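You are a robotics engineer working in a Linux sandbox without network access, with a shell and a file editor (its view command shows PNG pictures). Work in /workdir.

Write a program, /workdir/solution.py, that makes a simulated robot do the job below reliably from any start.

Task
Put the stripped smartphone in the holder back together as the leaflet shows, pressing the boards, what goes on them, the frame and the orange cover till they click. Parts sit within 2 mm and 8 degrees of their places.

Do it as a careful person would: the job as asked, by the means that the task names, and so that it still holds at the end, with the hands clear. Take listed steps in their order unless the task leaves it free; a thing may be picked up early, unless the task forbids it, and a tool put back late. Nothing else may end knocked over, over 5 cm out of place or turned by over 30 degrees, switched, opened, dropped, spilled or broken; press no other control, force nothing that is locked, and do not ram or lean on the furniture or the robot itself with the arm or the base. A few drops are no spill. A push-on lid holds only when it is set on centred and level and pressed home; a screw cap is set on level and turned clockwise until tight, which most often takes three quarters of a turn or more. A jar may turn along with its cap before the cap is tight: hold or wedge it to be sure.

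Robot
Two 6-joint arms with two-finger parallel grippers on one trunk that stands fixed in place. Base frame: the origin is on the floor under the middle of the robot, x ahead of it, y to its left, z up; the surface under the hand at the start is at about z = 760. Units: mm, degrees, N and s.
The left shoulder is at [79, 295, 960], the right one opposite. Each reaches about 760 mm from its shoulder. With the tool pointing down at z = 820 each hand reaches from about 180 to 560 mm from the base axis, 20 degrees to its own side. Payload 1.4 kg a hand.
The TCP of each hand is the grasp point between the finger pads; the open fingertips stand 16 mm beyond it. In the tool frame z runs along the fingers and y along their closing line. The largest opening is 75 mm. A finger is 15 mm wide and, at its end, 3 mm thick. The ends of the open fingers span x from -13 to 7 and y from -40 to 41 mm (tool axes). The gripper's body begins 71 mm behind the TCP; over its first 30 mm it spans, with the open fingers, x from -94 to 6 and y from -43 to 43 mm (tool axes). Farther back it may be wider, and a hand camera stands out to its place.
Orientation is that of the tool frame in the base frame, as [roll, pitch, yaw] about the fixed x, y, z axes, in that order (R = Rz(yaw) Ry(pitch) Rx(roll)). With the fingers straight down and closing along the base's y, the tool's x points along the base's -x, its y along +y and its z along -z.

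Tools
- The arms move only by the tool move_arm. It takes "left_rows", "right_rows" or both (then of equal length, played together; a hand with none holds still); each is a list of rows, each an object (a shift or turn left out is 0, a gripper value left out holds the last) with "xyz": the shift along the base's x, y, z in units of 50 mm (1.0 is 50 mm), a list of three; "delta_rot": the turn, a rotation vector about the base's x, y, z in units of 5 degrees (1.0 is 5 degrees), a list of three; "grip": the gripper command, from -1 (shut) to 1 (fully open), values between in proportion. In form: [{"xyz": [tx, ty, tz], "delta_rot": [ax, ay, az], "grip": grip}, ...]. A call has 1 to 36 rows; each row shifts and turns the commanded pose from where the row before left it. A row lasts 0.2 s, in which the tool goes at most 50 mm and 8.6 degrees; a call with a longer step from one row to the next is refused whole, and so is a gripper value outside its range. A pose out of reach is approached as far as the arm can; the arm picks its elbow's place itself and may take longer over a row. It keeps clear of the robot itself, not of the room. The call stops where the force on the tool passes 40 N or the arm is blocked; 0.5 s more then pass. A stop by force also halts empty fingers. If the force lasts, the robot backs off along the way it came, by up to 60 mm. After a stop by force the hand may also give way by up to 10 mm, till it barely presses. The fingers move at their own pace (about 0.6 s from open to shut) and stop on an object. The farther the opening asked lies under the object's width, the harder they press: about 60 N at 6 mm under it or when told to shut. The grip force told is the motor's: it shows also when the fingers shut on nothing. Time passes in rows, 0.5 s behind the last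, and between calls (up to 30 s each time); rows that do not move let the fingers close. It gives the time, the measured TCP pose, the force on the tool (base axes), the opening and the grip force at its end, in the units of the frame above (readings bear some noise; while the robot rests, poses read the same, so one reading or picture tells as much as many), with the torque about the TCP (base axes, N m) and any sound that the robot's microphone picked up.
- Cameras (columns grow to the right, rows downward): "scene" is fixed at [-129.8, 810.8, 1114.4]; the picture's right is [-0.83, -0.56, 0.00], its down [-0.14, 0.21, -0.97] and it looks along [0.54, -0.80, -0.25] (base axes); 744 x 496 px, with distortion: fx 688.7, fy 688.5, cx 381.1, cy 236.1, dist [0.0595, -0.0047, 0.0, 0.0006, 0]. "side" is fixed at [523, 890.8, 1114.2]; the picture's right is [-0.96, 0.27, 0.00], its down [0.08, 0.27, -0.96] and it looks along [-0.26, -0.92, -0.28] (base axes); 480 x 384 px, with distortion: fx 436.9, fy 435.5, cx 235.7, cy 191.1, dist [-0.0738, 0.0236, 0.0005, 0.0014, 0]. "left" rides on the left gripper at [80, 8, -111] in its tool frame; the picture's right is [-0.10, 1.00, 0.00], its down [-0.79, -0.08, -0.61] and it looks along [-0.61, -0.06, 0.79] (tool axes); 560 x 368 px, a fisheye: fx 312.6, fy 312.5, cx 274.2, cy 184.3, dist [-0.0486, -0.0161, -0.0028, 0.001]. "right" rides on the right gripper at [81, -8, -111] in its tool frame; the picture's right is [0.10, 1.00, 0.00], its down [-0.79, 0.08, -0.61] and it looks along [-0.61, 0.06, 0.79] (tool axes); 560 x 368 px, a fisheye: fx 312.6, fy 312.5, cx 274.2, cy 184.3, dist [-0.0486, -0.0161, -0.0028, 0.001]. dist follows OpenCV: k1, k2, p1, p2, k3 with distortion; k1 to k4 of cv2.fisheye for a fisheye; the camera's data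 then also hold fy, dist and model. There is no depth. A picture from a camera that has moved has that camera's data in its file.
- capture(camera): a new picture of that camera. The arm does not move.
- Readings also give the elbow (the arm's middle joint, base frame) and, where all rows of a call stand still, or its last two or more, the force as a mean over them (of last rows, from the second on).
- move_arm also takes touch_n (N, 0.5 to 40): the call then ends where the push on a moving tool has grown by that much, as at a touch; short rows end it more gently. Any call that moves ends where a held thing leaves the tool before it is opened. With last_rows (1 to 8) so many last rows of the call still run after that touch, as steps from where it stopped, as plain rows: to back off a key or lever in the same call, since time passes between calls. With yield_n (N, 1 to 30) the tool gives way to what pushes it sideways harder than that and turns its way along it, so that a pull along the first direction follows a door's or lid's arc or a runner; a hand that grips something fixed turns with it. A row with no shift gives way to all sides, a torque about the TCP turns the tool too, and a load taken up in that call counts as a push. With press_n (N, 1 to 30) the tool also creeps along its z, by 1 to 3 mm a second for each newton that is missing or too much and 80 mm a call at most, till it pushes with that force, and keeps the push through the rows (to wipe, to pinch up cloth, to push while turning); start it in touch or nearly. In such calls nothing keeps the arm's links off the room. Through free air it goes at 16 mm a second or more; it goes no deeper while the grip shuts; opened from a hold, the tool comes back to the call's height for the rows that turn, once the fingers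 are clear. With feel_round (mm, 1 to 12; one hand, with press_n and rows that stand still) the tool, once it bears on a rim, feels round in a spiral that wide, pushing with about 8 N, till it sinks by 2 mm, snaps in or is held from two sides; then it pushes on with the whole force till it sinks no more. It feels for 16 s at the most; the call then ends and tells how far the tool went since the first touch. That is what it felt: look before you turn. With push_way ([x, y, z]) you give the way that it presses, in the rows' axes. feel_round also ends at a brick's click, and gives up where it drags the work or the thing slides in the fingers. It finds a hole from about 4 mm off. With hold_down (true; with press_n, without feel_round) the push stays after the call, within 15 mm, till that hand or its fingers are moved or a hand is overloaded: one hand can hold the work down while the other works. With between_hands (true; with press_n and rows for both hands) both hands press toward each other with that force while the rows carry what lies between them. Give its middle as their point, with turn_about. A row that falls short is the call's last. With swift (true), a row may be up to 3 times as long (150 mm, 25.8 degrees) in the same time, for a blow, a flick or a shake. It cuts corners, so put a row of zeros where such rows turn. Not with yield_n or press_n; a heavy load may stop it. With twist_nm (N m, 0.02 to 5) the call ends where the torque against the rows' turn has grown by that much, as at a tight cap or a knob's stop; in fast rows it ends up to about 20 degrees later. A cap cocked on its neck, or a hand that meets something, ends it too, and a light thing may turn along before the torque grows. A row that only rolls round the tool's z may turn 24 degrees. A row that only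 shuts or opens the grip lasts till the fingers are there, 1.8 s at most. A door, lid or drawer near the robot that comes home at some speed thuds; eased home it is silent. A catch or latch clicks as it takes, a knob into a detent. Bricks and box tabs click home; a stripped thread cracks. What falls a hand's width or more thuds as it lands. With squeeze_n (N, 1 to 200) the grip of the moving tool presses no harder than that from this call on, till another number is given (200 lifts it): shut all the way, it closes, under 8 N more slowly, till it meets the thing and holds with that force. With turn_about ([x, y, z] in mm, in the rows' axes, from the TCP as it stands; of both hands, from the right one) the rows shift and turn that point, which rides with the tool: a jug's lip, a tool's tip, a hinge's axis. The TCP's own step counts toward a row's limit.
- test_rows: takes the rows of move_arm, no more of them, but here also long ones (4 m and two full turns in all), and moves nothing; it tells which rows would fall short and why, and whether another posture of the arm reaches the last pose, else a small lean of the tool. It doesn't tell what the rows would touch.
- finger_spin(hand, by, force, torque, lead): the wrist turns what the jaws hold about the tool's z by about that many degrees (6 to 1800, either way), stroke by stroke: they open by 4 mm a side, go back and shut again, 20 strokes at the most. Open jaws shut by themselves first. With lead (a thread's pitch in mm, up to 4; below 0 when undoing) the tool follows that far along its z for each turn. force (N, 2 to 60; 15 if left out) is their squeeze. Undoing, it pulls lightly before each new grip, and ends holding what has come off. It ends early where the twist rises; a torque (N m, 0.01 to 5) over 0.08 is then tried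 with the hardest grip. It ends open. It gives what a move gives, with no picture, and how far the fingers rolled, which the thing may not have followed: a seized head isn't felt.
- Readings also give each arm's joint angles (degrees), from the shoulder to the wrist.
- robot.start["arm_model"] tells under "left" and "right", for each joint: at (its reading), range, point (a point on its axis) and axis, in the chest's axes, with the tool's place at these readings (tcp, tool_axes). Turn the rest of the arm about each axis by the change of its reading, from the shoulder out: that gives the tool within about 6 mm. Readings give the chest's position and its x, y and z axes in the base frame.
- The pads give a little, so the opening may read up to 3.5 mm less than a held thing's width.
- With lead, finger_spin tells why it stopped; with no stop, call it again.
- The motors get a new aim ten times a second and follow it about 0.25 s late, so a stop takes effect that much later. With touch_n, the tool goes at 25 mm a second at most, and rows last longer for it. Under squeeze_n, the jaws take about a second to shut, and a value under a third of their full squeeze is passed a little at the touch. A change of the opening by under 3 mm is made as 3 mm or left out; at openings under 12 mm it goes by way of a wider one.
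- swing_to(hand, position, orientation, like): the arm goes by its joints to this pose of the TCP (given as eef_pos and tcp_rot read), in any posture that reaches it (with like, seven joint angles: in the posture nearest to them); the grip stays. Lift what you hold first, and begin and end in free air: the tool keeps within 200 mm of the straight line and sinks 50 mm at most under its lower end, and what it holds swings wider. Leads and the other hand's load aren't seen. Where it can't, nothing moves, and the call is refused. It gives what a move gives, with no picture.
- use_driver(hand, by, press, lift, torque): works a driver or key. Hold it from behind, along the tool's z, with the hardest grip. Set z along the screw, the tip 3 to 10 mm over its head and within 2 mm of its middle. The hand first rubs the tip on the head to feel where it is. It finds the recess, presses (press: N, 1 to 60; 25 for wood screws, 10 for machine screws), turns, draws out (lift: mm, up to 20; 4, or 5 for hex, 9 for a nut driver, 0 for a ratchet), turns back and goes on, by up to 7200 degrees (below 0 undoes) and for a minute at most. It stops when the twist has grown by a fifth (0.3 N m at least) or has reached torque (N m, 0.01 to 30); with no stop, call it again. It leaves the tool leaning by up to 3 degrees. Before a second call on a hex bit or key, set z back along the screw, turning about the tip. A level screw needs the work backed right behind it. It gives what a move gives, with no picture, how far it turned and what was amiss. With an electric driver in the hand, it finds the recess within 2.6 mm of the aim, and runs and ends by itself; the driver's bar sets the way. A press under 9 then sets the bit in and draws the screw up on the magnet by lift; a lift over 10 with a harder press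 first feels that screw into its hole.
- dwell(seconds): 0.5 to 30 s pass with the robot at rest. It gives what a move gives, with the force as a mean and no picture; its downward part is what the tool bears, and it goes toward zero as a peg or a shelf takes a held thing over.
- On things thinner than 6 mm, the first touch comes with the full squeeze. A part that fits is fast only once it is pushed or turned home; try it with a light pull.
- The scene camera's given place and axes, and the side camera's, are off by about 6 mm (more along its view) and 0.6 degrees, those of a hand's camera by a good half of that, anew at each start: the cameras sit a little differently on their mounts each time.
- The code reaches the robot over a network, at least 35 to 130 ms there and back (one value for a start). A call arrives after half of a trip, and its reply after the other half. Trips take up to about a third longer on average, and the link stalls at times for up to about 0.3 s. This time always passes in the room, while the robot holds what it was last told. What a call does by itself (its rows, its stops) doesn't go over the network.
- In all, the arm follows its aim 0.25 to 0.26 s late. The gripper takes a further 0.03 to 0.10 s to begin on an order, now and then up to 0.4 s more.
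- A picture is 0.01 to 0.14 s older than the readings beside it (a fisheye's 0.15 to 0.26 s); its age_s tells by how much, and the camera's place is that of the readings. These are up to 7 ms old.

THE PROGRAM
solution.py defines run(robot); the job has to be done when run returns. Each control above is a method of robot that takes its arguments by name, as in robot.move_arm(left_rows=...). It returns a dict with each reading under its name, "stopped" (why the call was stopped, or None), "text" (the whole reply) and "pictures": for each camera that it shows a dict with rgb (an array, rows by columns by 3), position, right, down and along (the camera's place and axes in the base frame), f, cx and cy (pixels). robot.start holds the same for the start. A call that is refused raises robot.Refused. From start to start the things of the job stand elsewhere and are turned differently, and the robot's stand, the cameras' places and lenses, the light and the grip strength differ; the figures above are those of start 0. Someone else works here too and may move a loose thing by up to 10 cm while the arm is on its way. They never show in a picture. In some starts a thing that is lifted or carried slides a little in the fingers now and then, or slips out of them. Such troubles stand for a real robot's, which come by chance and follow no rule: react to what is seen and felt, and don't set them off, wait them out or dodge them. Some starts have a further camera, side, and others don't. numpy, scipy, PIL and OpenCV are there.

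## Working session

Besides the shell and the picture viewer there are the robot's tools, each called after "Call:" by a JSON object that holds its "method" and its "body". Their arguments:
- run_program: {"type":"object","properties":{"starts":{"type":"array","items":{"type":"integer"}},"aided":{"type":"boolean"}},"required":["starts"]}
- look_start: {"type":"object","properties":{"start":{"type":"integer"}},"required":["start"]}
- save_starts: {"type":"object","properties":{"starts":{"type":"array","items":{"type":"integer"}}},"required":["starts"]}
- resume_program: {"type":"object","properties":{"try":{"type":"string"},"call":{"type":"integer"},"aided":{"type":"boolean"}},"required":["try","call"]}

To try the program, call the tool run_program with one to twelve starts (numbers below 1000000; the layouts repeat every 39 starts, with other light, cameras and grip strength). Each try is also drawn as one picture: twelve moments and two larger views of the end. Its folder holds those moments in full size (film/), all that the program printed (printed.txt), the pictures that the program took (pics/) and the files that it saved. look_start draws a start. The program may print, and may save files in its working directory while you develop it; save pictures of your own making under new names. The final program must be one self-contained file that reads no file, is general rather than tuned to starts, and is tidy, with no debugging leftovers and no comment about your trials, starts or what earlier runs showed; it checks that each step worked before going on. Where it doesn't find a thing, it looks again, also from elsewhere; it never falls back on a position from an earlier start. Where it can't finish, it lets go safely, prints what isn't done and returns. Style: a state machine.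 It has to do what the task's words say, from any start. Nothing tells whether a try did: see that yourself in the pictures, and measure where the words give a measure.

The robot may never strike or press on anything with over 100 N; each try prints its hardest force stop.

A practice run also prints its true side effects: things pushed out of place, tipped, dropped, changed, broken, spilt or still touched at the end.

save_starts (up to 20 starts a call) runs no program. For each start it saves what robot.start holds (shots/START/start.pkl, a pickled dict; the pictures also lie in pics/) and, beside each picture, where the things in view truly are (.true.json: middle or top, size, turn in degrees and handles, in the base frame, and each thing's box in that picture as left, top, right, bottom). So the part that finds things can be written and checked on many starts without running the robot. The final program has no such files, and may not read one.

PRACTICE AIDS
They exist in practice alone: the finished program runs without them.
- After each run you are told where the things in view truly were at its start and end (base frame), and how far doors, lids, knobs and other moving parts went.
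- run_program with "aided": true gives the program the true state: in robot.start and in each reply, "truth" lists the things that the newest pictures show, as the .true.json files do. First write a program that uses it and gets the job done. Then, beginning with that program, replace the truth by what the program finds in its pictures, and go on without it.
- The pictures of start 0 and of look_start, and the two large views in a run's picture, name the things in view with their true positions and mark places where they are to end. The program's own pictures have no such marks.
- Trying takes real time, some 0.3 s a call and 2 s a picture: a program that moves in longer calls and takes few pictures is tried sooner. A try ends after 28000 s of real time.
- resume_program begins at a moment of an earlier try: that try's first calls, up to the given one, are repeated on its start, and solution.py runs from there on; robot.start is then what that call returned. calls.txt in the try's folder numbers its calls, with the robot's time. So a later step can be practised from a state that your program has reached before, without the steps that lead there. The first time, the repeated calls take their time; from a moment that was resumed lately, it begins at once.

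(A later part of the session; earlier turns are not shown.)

```bash
cd /workdir/dev; wc -l src/*; cat src/40_arm.py
```

```text
   106 src/10_geometry.py
   109 src/20_shapes.py
   232 src/25_parts.py
   299 src/30_view.py
   342 src/35_find.py
   441 src/40_arm.py
   107 src/50_grasp.py
   288 src/60_plan.py
   645 src/70_job.py
  2569 total


# ---------------------------------------------------------------- an arm

class Trouble(Exception):
    """A step that didn't go as planned."""


class Dropped(Trouble):
    """The part has left the fingers."""


class Blocked(Trouble):
    """The hand has met something, or takes its own firm push for that; it has eased off."""


class Chain:
    """An arm's joints as its motors reckon them, in the base frame."""

    def __init__(self, start, name):
        model = start["arm_model"][name]
        chest = pose(np.array(start["chest axes"]).T, start["chest position"])
        self.used = [i for i, (low, high) in enumerate(model["range"]) if high > low]
        self.zero = np.array(model["at"])[self.used] * DEG
        self.limits = np.array(model["range"])[self.used].T * DEG
        self.points = apply(chest, model["point"])[self.used]
        self.axes = unit(np.array(model["axis"]) @ chest[:3, :3].T)[self.used]
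        self.tool = chest @ pose(np.array(model["tool_axes"]).T, model["tcp"])
        self.tool[:3, :3] = Rotation.from_matrix(self.tool[:3, :3]).as_matrix()

    def forward(self, q):
        """The tool's pose and its Jacobian."""
        rotation, place, axes, points = np.eye(3), np.zeros(3), [], []
        for axis, point, angle in zip(self.axes, self.points, q - self.zero):
            axes.append(rotation @ axis)
            points.append(rotation @ point + place)
            rotation = rotation @ spin(axis, angle)
            place = points[-1] - rotation @ point
        tool = pose(rotation, place) @ self.tool
        a, r = np.array(axes).T, (tool[:3, 3] - np.array(points)).T
        return tool, np.array([a[1] * r[2] - a[2] * r[1], a[2] * r[0] - a[0] * r[2], a[0] * r[1] - a[1] * r[0], *a])

    def guess(self, goal):
        """Rough joint angles for a pose; None where the arm is too short for it."""
        upper, fore = np.linalg.norm(np.diff(self.points[1:4], axis=0), axis=1)
        shoulder = self.points[1] - self.points[0]
        x, y, z = apply(goal, WRIST) - self.points[0]
        bearing = math.atan2(y, x)
        pitch = math.atan2(goal[0, 2] * math.cos(bearing) + goal[1, 2] * math.sin(bearing), -goal[2, 2])
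        out = math.hypot(x, y) - math.hypot(*shoulder[:2]) - WRIST_LINK * math.sin(pitch)
        up = z - shoulder[2] + WRIST_LINK * math.cos(pitch)
        span = math.hypot(out, up)
        if span > upper + fore + 2:
            return None
        bend = max(0.25, 2 * math.acos(min(1.0, span / (upper + fore))))
        raised = math.atan2(out, up) - bend / 2
        roll = (math.atan2(-goal[0, 1], goal[1, 1]) - bearing + math.pi) % (2 * math.pi) - math.pi
        return np.array([bearing * self.axes[0, 2], raised, bend + 0.25, math.pi - pitch - raised - bend - 0.25,
                         math.pi / 2, roll * self.axes[5, 2]])

    def solve(self, goal, q, margin=0.0):
        """Joint angles for a pose, sought from q on; None where it is out of reach."""
        weights, last = np.array([1, 1, 1, 200, 200, 200.0]), math.inf
        for count in range(60):
            tool, jacobian = self.forward(q)
            miss = miss_between(tool, goal) * weights
            size = np.linalg.norm(miss)
            if size < 0.01:
                return q
            if count > 8 and size > 0.97 * last:
                break
            a, last = jacobian * weights[:, None], size
            change = np.linalg.solve(a.T @ a + np.eye(6) * (0.1 + 5 * size), a.T @ miss)
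            q = np.clip(q + change * min(1, 0.5 / np.abs(change).max()), self.limits[0] + margin, self.limits[1] - margin)
        return None


class Arm:
    """One arm with its hand and camera. Poses are those of the true hand, in the mat frame.

    A Kalman filter learns from each picture of the bench how the true hand differs from the
    readings: the base's pose, joint offsets, sag, the tool's seat and the joints' passing play.
    """

    BASE, OFFSET, SAG, SEAT, PLAY = slice(0, 6), slice(6, 12), slice(12, 15), slice(15, 21), slice(21, 27)
    PLAY_SPREAD = np.array([0.16, 0.1, 0.12, 0.24, 0.2, 0.2]) * DEG
    FRICTION = np.array([0.34, 0.97, 0.58, 0.29, 0.4, 0.53]) * DEG      # by how much a joint trails its aim
    LEAST = np.array([0.03, 0.04, 0.08, 0.08, 0.08, 0.2]) * DEG     # smaller steps aren't worth a kick
    STIFFNESS = np.array([80, 80, 80, 10, 10, 10.0]) * 1000     # N mm a radian
    FLEX = 0.07     # the share of a load by which the links bend
    MOST_LAG = 118.0        # the robot takes an aim that stays farther off for a blocked arm

    def __init__(self, robot, name, sounds):
        self.robot, self.name, self.sounds = robot, name, sounds
        self.side = 1 if name == "left" else -1
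        self.chain = Chain(robot.start, name)
        self.gripped = None     # the opening at which the fingers hold a part
        self.clicked = False
        self.read(robot.start)
        self.aim = self.q.copy()
        self.mount = inverse(self.reading) @ View(robot.start["pictures"][name]).camera
        self.base = np.eye(4)
        self.state = np.zeros(27)
        self.state[[4, 7]] = -0.8 * DEG, 0.65 * DEG
        self.spread = np.diag(np.concatenate([
            [20, 30, 5, 0.5 * DEG, 0.5 * DEG, 3 * DEG], np.array([1, 1, 1.5, 2.5, 2.5, 2.5]) * DEG,
            np.full(3, 0.7 * DEG), [0.5, 0.5, 0.5, 0.25 * DEG, 0.25 * DEG, 0.25 * DEG], self.PLAY_SPREAD]) ** 2)
        self.seen_at = self.q.copy()
        self.stickiness = np.ones(6)
        self.load = np.zeros(6)     # the part of the aim that makes the hand press
        self.rest = self.chain.solve(hand_pose((270, 340 * self.side, 1000), 10 * self.side), self.q)

    # -- where the hand is

    def read(self, reply):
        self.reply = reply
        angles = Rotation.from_euler("xyz", reply[self.name + "_tcp_rot"], degrees=True)
        self.reading = pose(angles.as_matrix(), reply[self.name + "_eef_pos"])
        joints = np.array(reply[self.name + "_joint angles"])[self.chain.used] * DEG
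        tool, jacobian = self.chain.forward(joints)
        weights = np.repeat([1 / 0.04, 1 / (0.035 * DEG)], 3)
        slopes = jacobian * weights[:, None]
        self.q = joints + np.linalg.solve(slopes.T @ slopes + np.eye(6) / (0.05 * DEG) ** 2,
                                          slopes.T @ (weights * miss_between(tool, self.reading)))
        self.force = np.array(reply.get(self.name + "_mean force", reply[self.name + "_force"]))
        self.opening, self.squeeze = reply[self.name + "_width"], reply[self.name + "_grasp_force"]
        heard = str(reply.get("heard"))
        self.sounds.update(snap=heard.count("snap"), pop=heard.count("pop"))
        if "snap" in heard or "pop" in heard:
            self.clicked = heard.rfind("snap") > heard.rfind("pop")

    def slack(self, q, state):
        """True joint angles less the read ones."""
        slack = state[self.OFFSET] + state[self.PLAY]
        slack[1:4] += state[self.SAG] * [math.sin(q[1]) + math.sin(q[1] + q[2]) - 1.5,
                                        math.sin(q[1] + q[2]) - 0.8, math.cos(q[1] + q[2] + q[3]) + 0.9]
        return slack

    def hand_at(self, q, state=None):
        state = self.state if state is None else state
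        tool = self.chain.forward(q + self.slack(q, state))[0]
        return from_twist(state[self.BASE]) @ self.base @ tool @ from_twist(state[self.SEAT])

    @property
    def hand(self):
        return self.hand_at(self.q)

    @property
    def kick(self):
        """A passing push of the aim that overcomes friction, which grows with the shoulder's load."""
        return (self.FRICTION + [0, 0.52 * DEG * abs(math.sin(self.q[1])), 0, 0, 0, 0]) * self.stickiness

    @property
    def shoulder(self):
        return apply(self.base, self.chain.points[0])

    def joints_for(self, hand, near=None, margin=2.0):
        """The readings at which the true hand has this pose, or None."""
        tool = inverse(from_twist(self.state[self.BASE]) @ self.base) @ hand @ inverse(from_twist(self.state[self.SEAT]))
        guess = self.chain.guess(tool)
        q = None if guess is None else self.chain.solve(tool, guess if near is None else near, -4 * DEG)
        if q is None:
            return None
        q = q - self.slack(q, self.state)
        low, high = self.chain.limits
        return q if np.all(q > low + margin * DEG) and np.all(q < high - margin * DEG) else None

    def capture(self):
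        """A picture from the hand's camera, with the readings that belong to it."""
        view = View(self.robot.capture(camera=self.name)["pictures"][self.name])
        view.q, view.opening = self.q, self.opening
        return view

    def inside(self, view):
        """A view as one of the hand's own frame, for looking at what the fingers hold."""
        view = copy.copy(view)
        view.camera = self.mount
        view.hide_hand(self.mount, 1)
        return view

    def locate(self, view, edges, cargo=()):
        """Finds the bench in a picture, learns from it, and gives the view its true camera pose."""
        if self.load.any():     # a hand that presses is bent, and teaches nothing
            known = self.state.copy(), self.spread.copy(), self.seen_at, self.load
            self.load = np.zeros(6)
            self.spread[self.PLAY, self.PLAY] += np.diag((2 * self.PLAY_SPREAD) ** 2)
            self.locate(view, edges, cargo)
            self.state, self.spread, self.seen_at, self.load = known
            return view
        kept = np.ones(27)
        kept[self.PLAY] = 0.9 * np.exp(-np.abs(view.q - self.seen_at) / (1.5 * DEG))
        self.state, self.spread, self.seen_at = self.state * kept, self.spread * np.outer(kept, kept), view.q
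        self.spread[self.PLAY, self.PLAY] += np.diag((1 - kept[self.PLAY] ** 2) * self.PLAY_SPREAD ** 2)
        hand = self.hand_at(view.q)
        view.camera = hand @ self.mount
        view.hide_hand(self.mount, 3, cargo)
        slopes = np.array([to_twist(hand @ inverse(self.hand_at(view.q, self.state + nudge))) / 1e-4
                           for nudge in 1e-4 * np.eye(27)]).T
        information = np.linalg.inv(slopes @ self.spread @ slopes.T)
        fit = fit_edges([(view, edges)], np.eye(4), information, (6, 4, 2.5, 1.5))
        if fit.share < 0.5 or np.trace(np.linalg.inv(information)[:3, :3]) > 10 ** 2:
            tries = [fit_edges([(view, edges)], guess, information, (10, 7, 4, 2.5, 1.5), np.eye(4))
                     for guess in find_bench(view)]
            fit = max([fit] + tries, key=lambda f: f.matched)
        view.fit = fit      # dev
        if fit.matched > 40 and fit.share > 0.3:
            gain = self.spread @ slopes.T @ information
            self.state = self.state + gain @ to_twist(fit.pose)
            self.spread = self.spread - gain @ (np.linalg.inv(information) - np.linalg.inv(fit.information)) @ gain.T
            self.spread = (self.spread + self.spread.T) / 2
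            view.camera = inverse(fit.pose) @ view.camera
            left = inverse(self.hand_at(view.q)) @ view.camera @ inverse(self.mount)
            self.state[self.SEAT] = to_twist(from_twist(self.state[self.SEAT]) @ left)
        view.hand = view.camera @ inverse(self.mount)
        return view

    def find_mount(self, views):
        """Learns from the fingers' outlines how the camera truly sits on the hand."""
        for view in views:
            view.camera = np.eye(4)
        sights = [(view, moved(finger_edges(view.opening), inverse(self.mount))) for view in views]
        tries = [fit_edges(sights, shift(x, y), certainty((2, 2, 4), 0.2), (8, 5, 3, 2, 1.5), np.eye(4))
                 for x in (-3, 0, 3) for y in (-3, 0, 3)]
        fit = max(tries, key=lambda f: f.matched)
        self.mount = self.mount @ inverse(fit.pose)
        return fit

    # -- room

    def clearance(self, hand, opening=FULL_OPENING):
        """How far the hand's body keeps from the bench, the leaflet and the robot's stand."""
        hull = apply(hand, HAND_HULL)
        near_holder = np.all(np.abs(hull[:, :2]) < np.array(HOLDER[:2]) + 30, axis=1)
        gaps = [(hull[:, 2] - np.where(near_holder, 32, 11)).min()]
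        hull = np.vstack([hull, apply(hand, finger_corners(opening, 1)), apply(hand, finger_corners(opening, -1))])
        aside = np.maximum(LEAFLET_SPAN[0] - hull[:, 1], hull[:, 1] - LEAFLET_SPAN[1]) - 25
        gaps.append(np.maximum((hull - LEAFLET_FOOT) @ LEAFLET_NORMAL, aside).min())
        return min(*gaps, self.from_stand(hull))

    def from_stand(self, points):
        """How far points keep from the robot's stand and shoulders."""
        points = apply(inverse(self.base), points)
        return min(np.maximum(points[:, 0] - STAND_FRONT, points[:, 2] - STAND_TOP).min() - 10,
                   np.linalg.norm(np.abs(points[:, :2]) - np.abs(self.chain.points[0, :2]), axis=1).min() - PILLAR)

    def reach(self, hand, opening=FULL_OPENING, near=None):
        """Joint angles for a pose that leaves the hand room, or None."""
        return self.joints_for(hand, near) if self.clearance(hand, opening) > 3 else None

    def above(self, q):
        """Postures that lead from this one up to the travelling height."""
        hand, postures = self.hand_at(q), []
        inward = unit((self.shoulder - hand[:3, 3]) * [1, 1, 0])
        while hand[2, 3] < TRAVEL_Z - 1:
            rise = min(TRAVEL_Z - hand[2, 3], 25.0)
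            for draw in (0, 0.3, 0.7, 1.5):
                higher = shift(*(rise * (UP + draw * inward))) @ hand
                found = self.joints_for(higher, postures[-1] if postures else q, 0.5)
                if found is not None and found[2] > min(q[2], 14 * DEG) - DEG:
                    break
            else:
                break
            hand = higher
            postures.append(found)
        return postures

    def passable(self, start, end):
        ends = [self.hand_at(start), self.hand_at(end)]
        hands = [self.hand_at(start + (end - start) * part) for part in np.linspace(0, 1, 14)[1:-1]]
        return (min(map(self.clearance, hands)) > min(15, *(self.clearance(hand) - 3 for hand in ends))
                and min(hand[2, 3] for hand in hands) > min(TRAVEL_Z, *(hand[2, 3] for hand in ends)) - 8)

    def route(self, end):
        """Postures that lead to a goal over everything on the bench."""
        out, back = [self.aim] + self.above(self.aim), [end] + self.above(end)
        ways = [[]]
        for part in (0.3, 0.6, 1.0):
            ways.append([q + part * (self.rest - q) * [0, 1, 1, 1, 1, 0] for q in (out[-1], back[-1])])
        for way in ways:
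            stops = [out[-1]] + way + [back[-1]]
            if all(self.passable(a, b) for a, b in zip(stops, stops[1:])):
                break
        return out[1:] + way + back[::-1]

    # -- moving

    def rows(self, path):
        tools = [self.chain.forward(q)[0] for q in [self.aim, *path]]
        return [{"xyz": ((b[:3, 3] - a[:3, 3]) / 50).tolist(),
                 "delta_rot": (to_vector(b[:3, :3] @ a[:3, :3].T) / (5 * DEG)).tolist()}
                for a, b in zip(tools, tools[1:])]

    def play(self, path, opening=None, **options):
        """Sends joint angles as rows."""
        rows = self.rows(path)
        if opening is not None:
            rows[0]["grip"] = float(np.clip(2 * opening / FULL_OPENING - 1, -1, 1))
        for chunk in np.array_split(rows, math.ceil(len(rows) / 36)):
            self.read(self.robot.move_arm(**{self.name + "_rows": list(chunk)}, **options))
            if self.reply["stopped"]:
                self.aim, self.load = self.q.copy(), np.zeros(6)
            if self.gripped and (self.opening < self.gripped - 2.5 or self.squeeze < 8 or "left the tool" in str(self.reply["stopped"])):
                self.aim, self.gripped = self.q.copy(), None
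                raise Dropped("the part slipped out of the fingers")
            if self.reply["stopped"]:
                return False
        self.aim = np.array(path[-1])
        return True

    def ramp(self, stops, speed=35.0, start=None):
        """Joint angles from the aim through these postures, in steps that a row can make."""
        path = []
        for start, end in zip([self.aim if start is None else start] + stops, stops):
            knots = [self.chain.forward(start + (end - start) * part)[0] for part in np.linspace(0, 1, 7)]
            steps = np.array([apart(a, b) for a, b in zip(knots, knots[1:])])
            count = max(1, math.ceil(6.3 * (steps / (speed, min(7.5, speed))).max()))
            path += [start + (end - start) * i / count for i in range(1, count + 1)]
        return path

    def travel(self, end, opening=None):
        """Goes to a posture through free air."""
        if end is None:
            raise Trouble(f"the {self.name} arm doesn't reach that far")
        self.stickiness = np.ones(6)
        for _ in range(3):
            path = self.ramp(self.route(end))
            way = np.sign(end - ([self.aim] + path)[max(len(path) - 3, 0)])
            went = self.play(path + [end + 0.9 * way * self.kick, end], opening)
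            if went and np.all(np.array(apart(self.hand, self.hand_at(end))) < (14, 3)):
                return
            self.aim = self.q.copy()
        raise Trouble(f"the {self.name} arm can't get to its goal")

    def slopes(self, point, q):
        """How a point of the hand moves, and the hand turns, with each joint."""
        jacobian = np.kron(np.eye(2), self.base[:3, :3]) @ self.chain.forward(q + self.slack(q, self.state))[1]
        jacobian[:3] += np.cross(jacobian[3:].T, self.hand_at(q)[:3, :3] @ point).T
        return jacobian

    def step(self, stops, speed=12.0, opening=None, first=()):
        """Moves through these postures, with a kick that frees the joints from friction."""
        end = stops[-1]
        change = end - ([self.q] + stops)[-2]
        way = np.sign(change) * (np.abs(change) > self.LEAST)
        path = self.ramp([*first, *(q + way * self.kick for q in self.ramp(stops, speed, self.q))])
        if not self.play(path + [end, end], opening):
            raise Blocked(f"the {self.name} hand met something")

    def line(self, goal, point=TIP):
        """Postures that carry a point of the hand straight to where it is in a pose."""
        start, stops = self.hand @ shift(*point), [self.q]
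        miss = miss_between(start, goal @ shift(*point))
        count = math.ceil(max(np.linalg.norm(miss[:3]) / 12, np.linalg.norm(miss[3:]) / (3 * DEG), 0.1))
        for part in np.arange(1, count + 1) / count:
            there = pose(from_vector(part * miss[3:]) @ start[:3, :3], start[:3, 3] + part * miss[:3])
            stops.append(self.joints_for(there @ shift(*-point), stops[-1], 1.0))
            if stops[-1] is None:
                raise Trouble(f"the {self.name} arm doesn't reach that far")
        return stops[1:]

    def glide(self, goal, point=TIP, speed=12.0, opening=None):
        self.aim = self.q.copy()
        self.step(self.line(goal, point), speed, opening)

    def servo(self, goal, mm, degrees=1.0, point=TIP, tries=10):
        """Brings a point of the hand to where it is in a pose near by; tells whether it got within the tolerance."""
        tolerance = np.concatenate([np.broadcast_to(mm, 3), np.broadcast_to(degrees, 3) * DEG])
        weights = tolerance[:3].min() / tolerance
        for count in range(tries + 1):
            miss = miss_between(self.hand @ shift(*point), goal @ shift(*point))
            self.aim = self.q.copy()
            self.count = count      # dev
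            if np.abs(miss / tolerance).max() < 1 + max(count - tries / 2, 0) / tries:
                return True
            if count == tries:
                return False
            if np.linalg.norm(miss[:3]) > 5 or np.linalg.norm(miss[3:]) > 2.5 * DEG:
                self.glide(shift(z=np.clip(-0.25 * miss[2], 0, 5)) @ goal, point)       # long steps scatter
                continue
            slopes = self.slopes(point, self.q) * weights[:, None]
            reluctance = np.diag(np.array([0.2, 0.3, 1, 0.6, 1, 0.8]) * (1 if count else 0.3) / DEG) ** 2
            change = np.linalg.solve(slopes.T @ slopes + reluctance, slopes.T @ (weights * miss))
            before = self.q
            self.step([self.aim + change * (0.7 if count else 0.9)])
            made, asked = (self.q - before) * np.sign(change), np.abs(change) > 1.5 * self.LEAST
            self.stickiness *= np.where(asked & (made < 0.2 * np.abs(change)), 1.08, 1)
            self.stickiness *= np.where(asked & (made > 1.5 * np.abs(change) + self.LEAST), 0.9, 1)
            self.stickiness = np.clip(self.stickiness, 0.7, 1.4)

    def land(self, drop, early, point=TIP):
        """Goes straight down onto what lies this far below, or up to so much higher, and stays lightly on it."""
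        self.aim, start = self.q.copy(), apply(self.hand, point)[2]
        self.step(self.line(shift(z=-drop - 3.5) @ self.hand, point), 3.0)
        for _ in range(3):
            if start - apply(self.hand, point)[2] < drop - early:       # friction has held the arm up
                self.play([self.aim + self.line(shift(z=-2) @ self.hand, point)[-1] - self.q] * 2)
        self.load = self.aim - self.q

    def bear(self, forces, point=TIP, stops=None):
        """Presses with these forces in turn at a point of the hand, which meanwhile passes through postures."""
        anchor, path = self.aim - self.load - self.q, []
        for force, q in zip(forces, stops or [self.q] * len(forces)):
            slopes = self.slopes(point, q)
            self.load = slopes[:3].T @ force / self.STIFFNESS
            # a stretched arm digs in, or lifts off, where its shoulder lags behind a sideways move
            dive = abs(slopes[2, 1]) * np.linalg.solve(slopes, [*force[:2], 0, 0, 0, 0])[1]
            self.load[1] += self.kick[1] * np.sign(dive) * np.clip((abs(dive) - 3) / 6, 0, 0.8)
            path.append(anchor + q + self.load)
        lag = np.linalg.norm(slopes[:3] @ self.load)
        if lag > self.MOST_LAG:
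            self.load *= self.MOST_LAG / lag
            path += [path[-1], path[-1], anchor + q + self.load]
        if not self.play(self.ramp(path) + path[-1:]):
            raise Blocked(f"the {self.name} hand met something")

    def ease(self):
        """Stops pressing, all but enough to keep the hand from springing up."""
        goal = self.q + np.clip(self.load, -self.kick, self.kick) * [0, 0.6, 0.6, 0, 0, 0] - self.FLEX * self.load
        self.load = np.zeros(6)
        self.play(self.ramp([goal + 0.25 * (self.aim - goal), goal], 7) + [goal])

    def lift(self, rise):
        """Stops pressing and rises, straight or, where the arm is too short for that, towards the shoulder."""
        self.load = np.zeros(6)
        inward = unit((self.shoulder - self.hand[:3, 3]) * [1, 1, 0])
        goals = [shift(*(rise * (UP + draw * inward))) @ self.hand for draw in (0, 0.3, 0.8)]
        goal = next((goal for goal in goals if self.joints_for(goal, self.q, 1.0) is not None), goals[0])
        with contextlib.suppress(Blocked):
            self.step(self.line(goal), 8, None, self.ramp([self.q]) + [self.q])
        for _ in range(2):
            if self.hand[2, 3] < goal[2, 3] - 0.4 * rise:
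                log("  lift short", goal[2, 3] - self.hand[2, 3], rise)  # dev
                self.glide(shift(z=goal[2, 3] - self.hand[2, 3]) @ self.hand, speed=5)

    def grip(self, opening, squeeze):
        self.gripped = None
        self.play([self.aim] * (2 + min(5, int(abs(opening - self.opening) / 3))), opening, squeeze_n=squeeze)

    def park(self):
        if np.abs(self.q - self.rest).max() > 3 * DEG:
            self.travel(self.rest)
```

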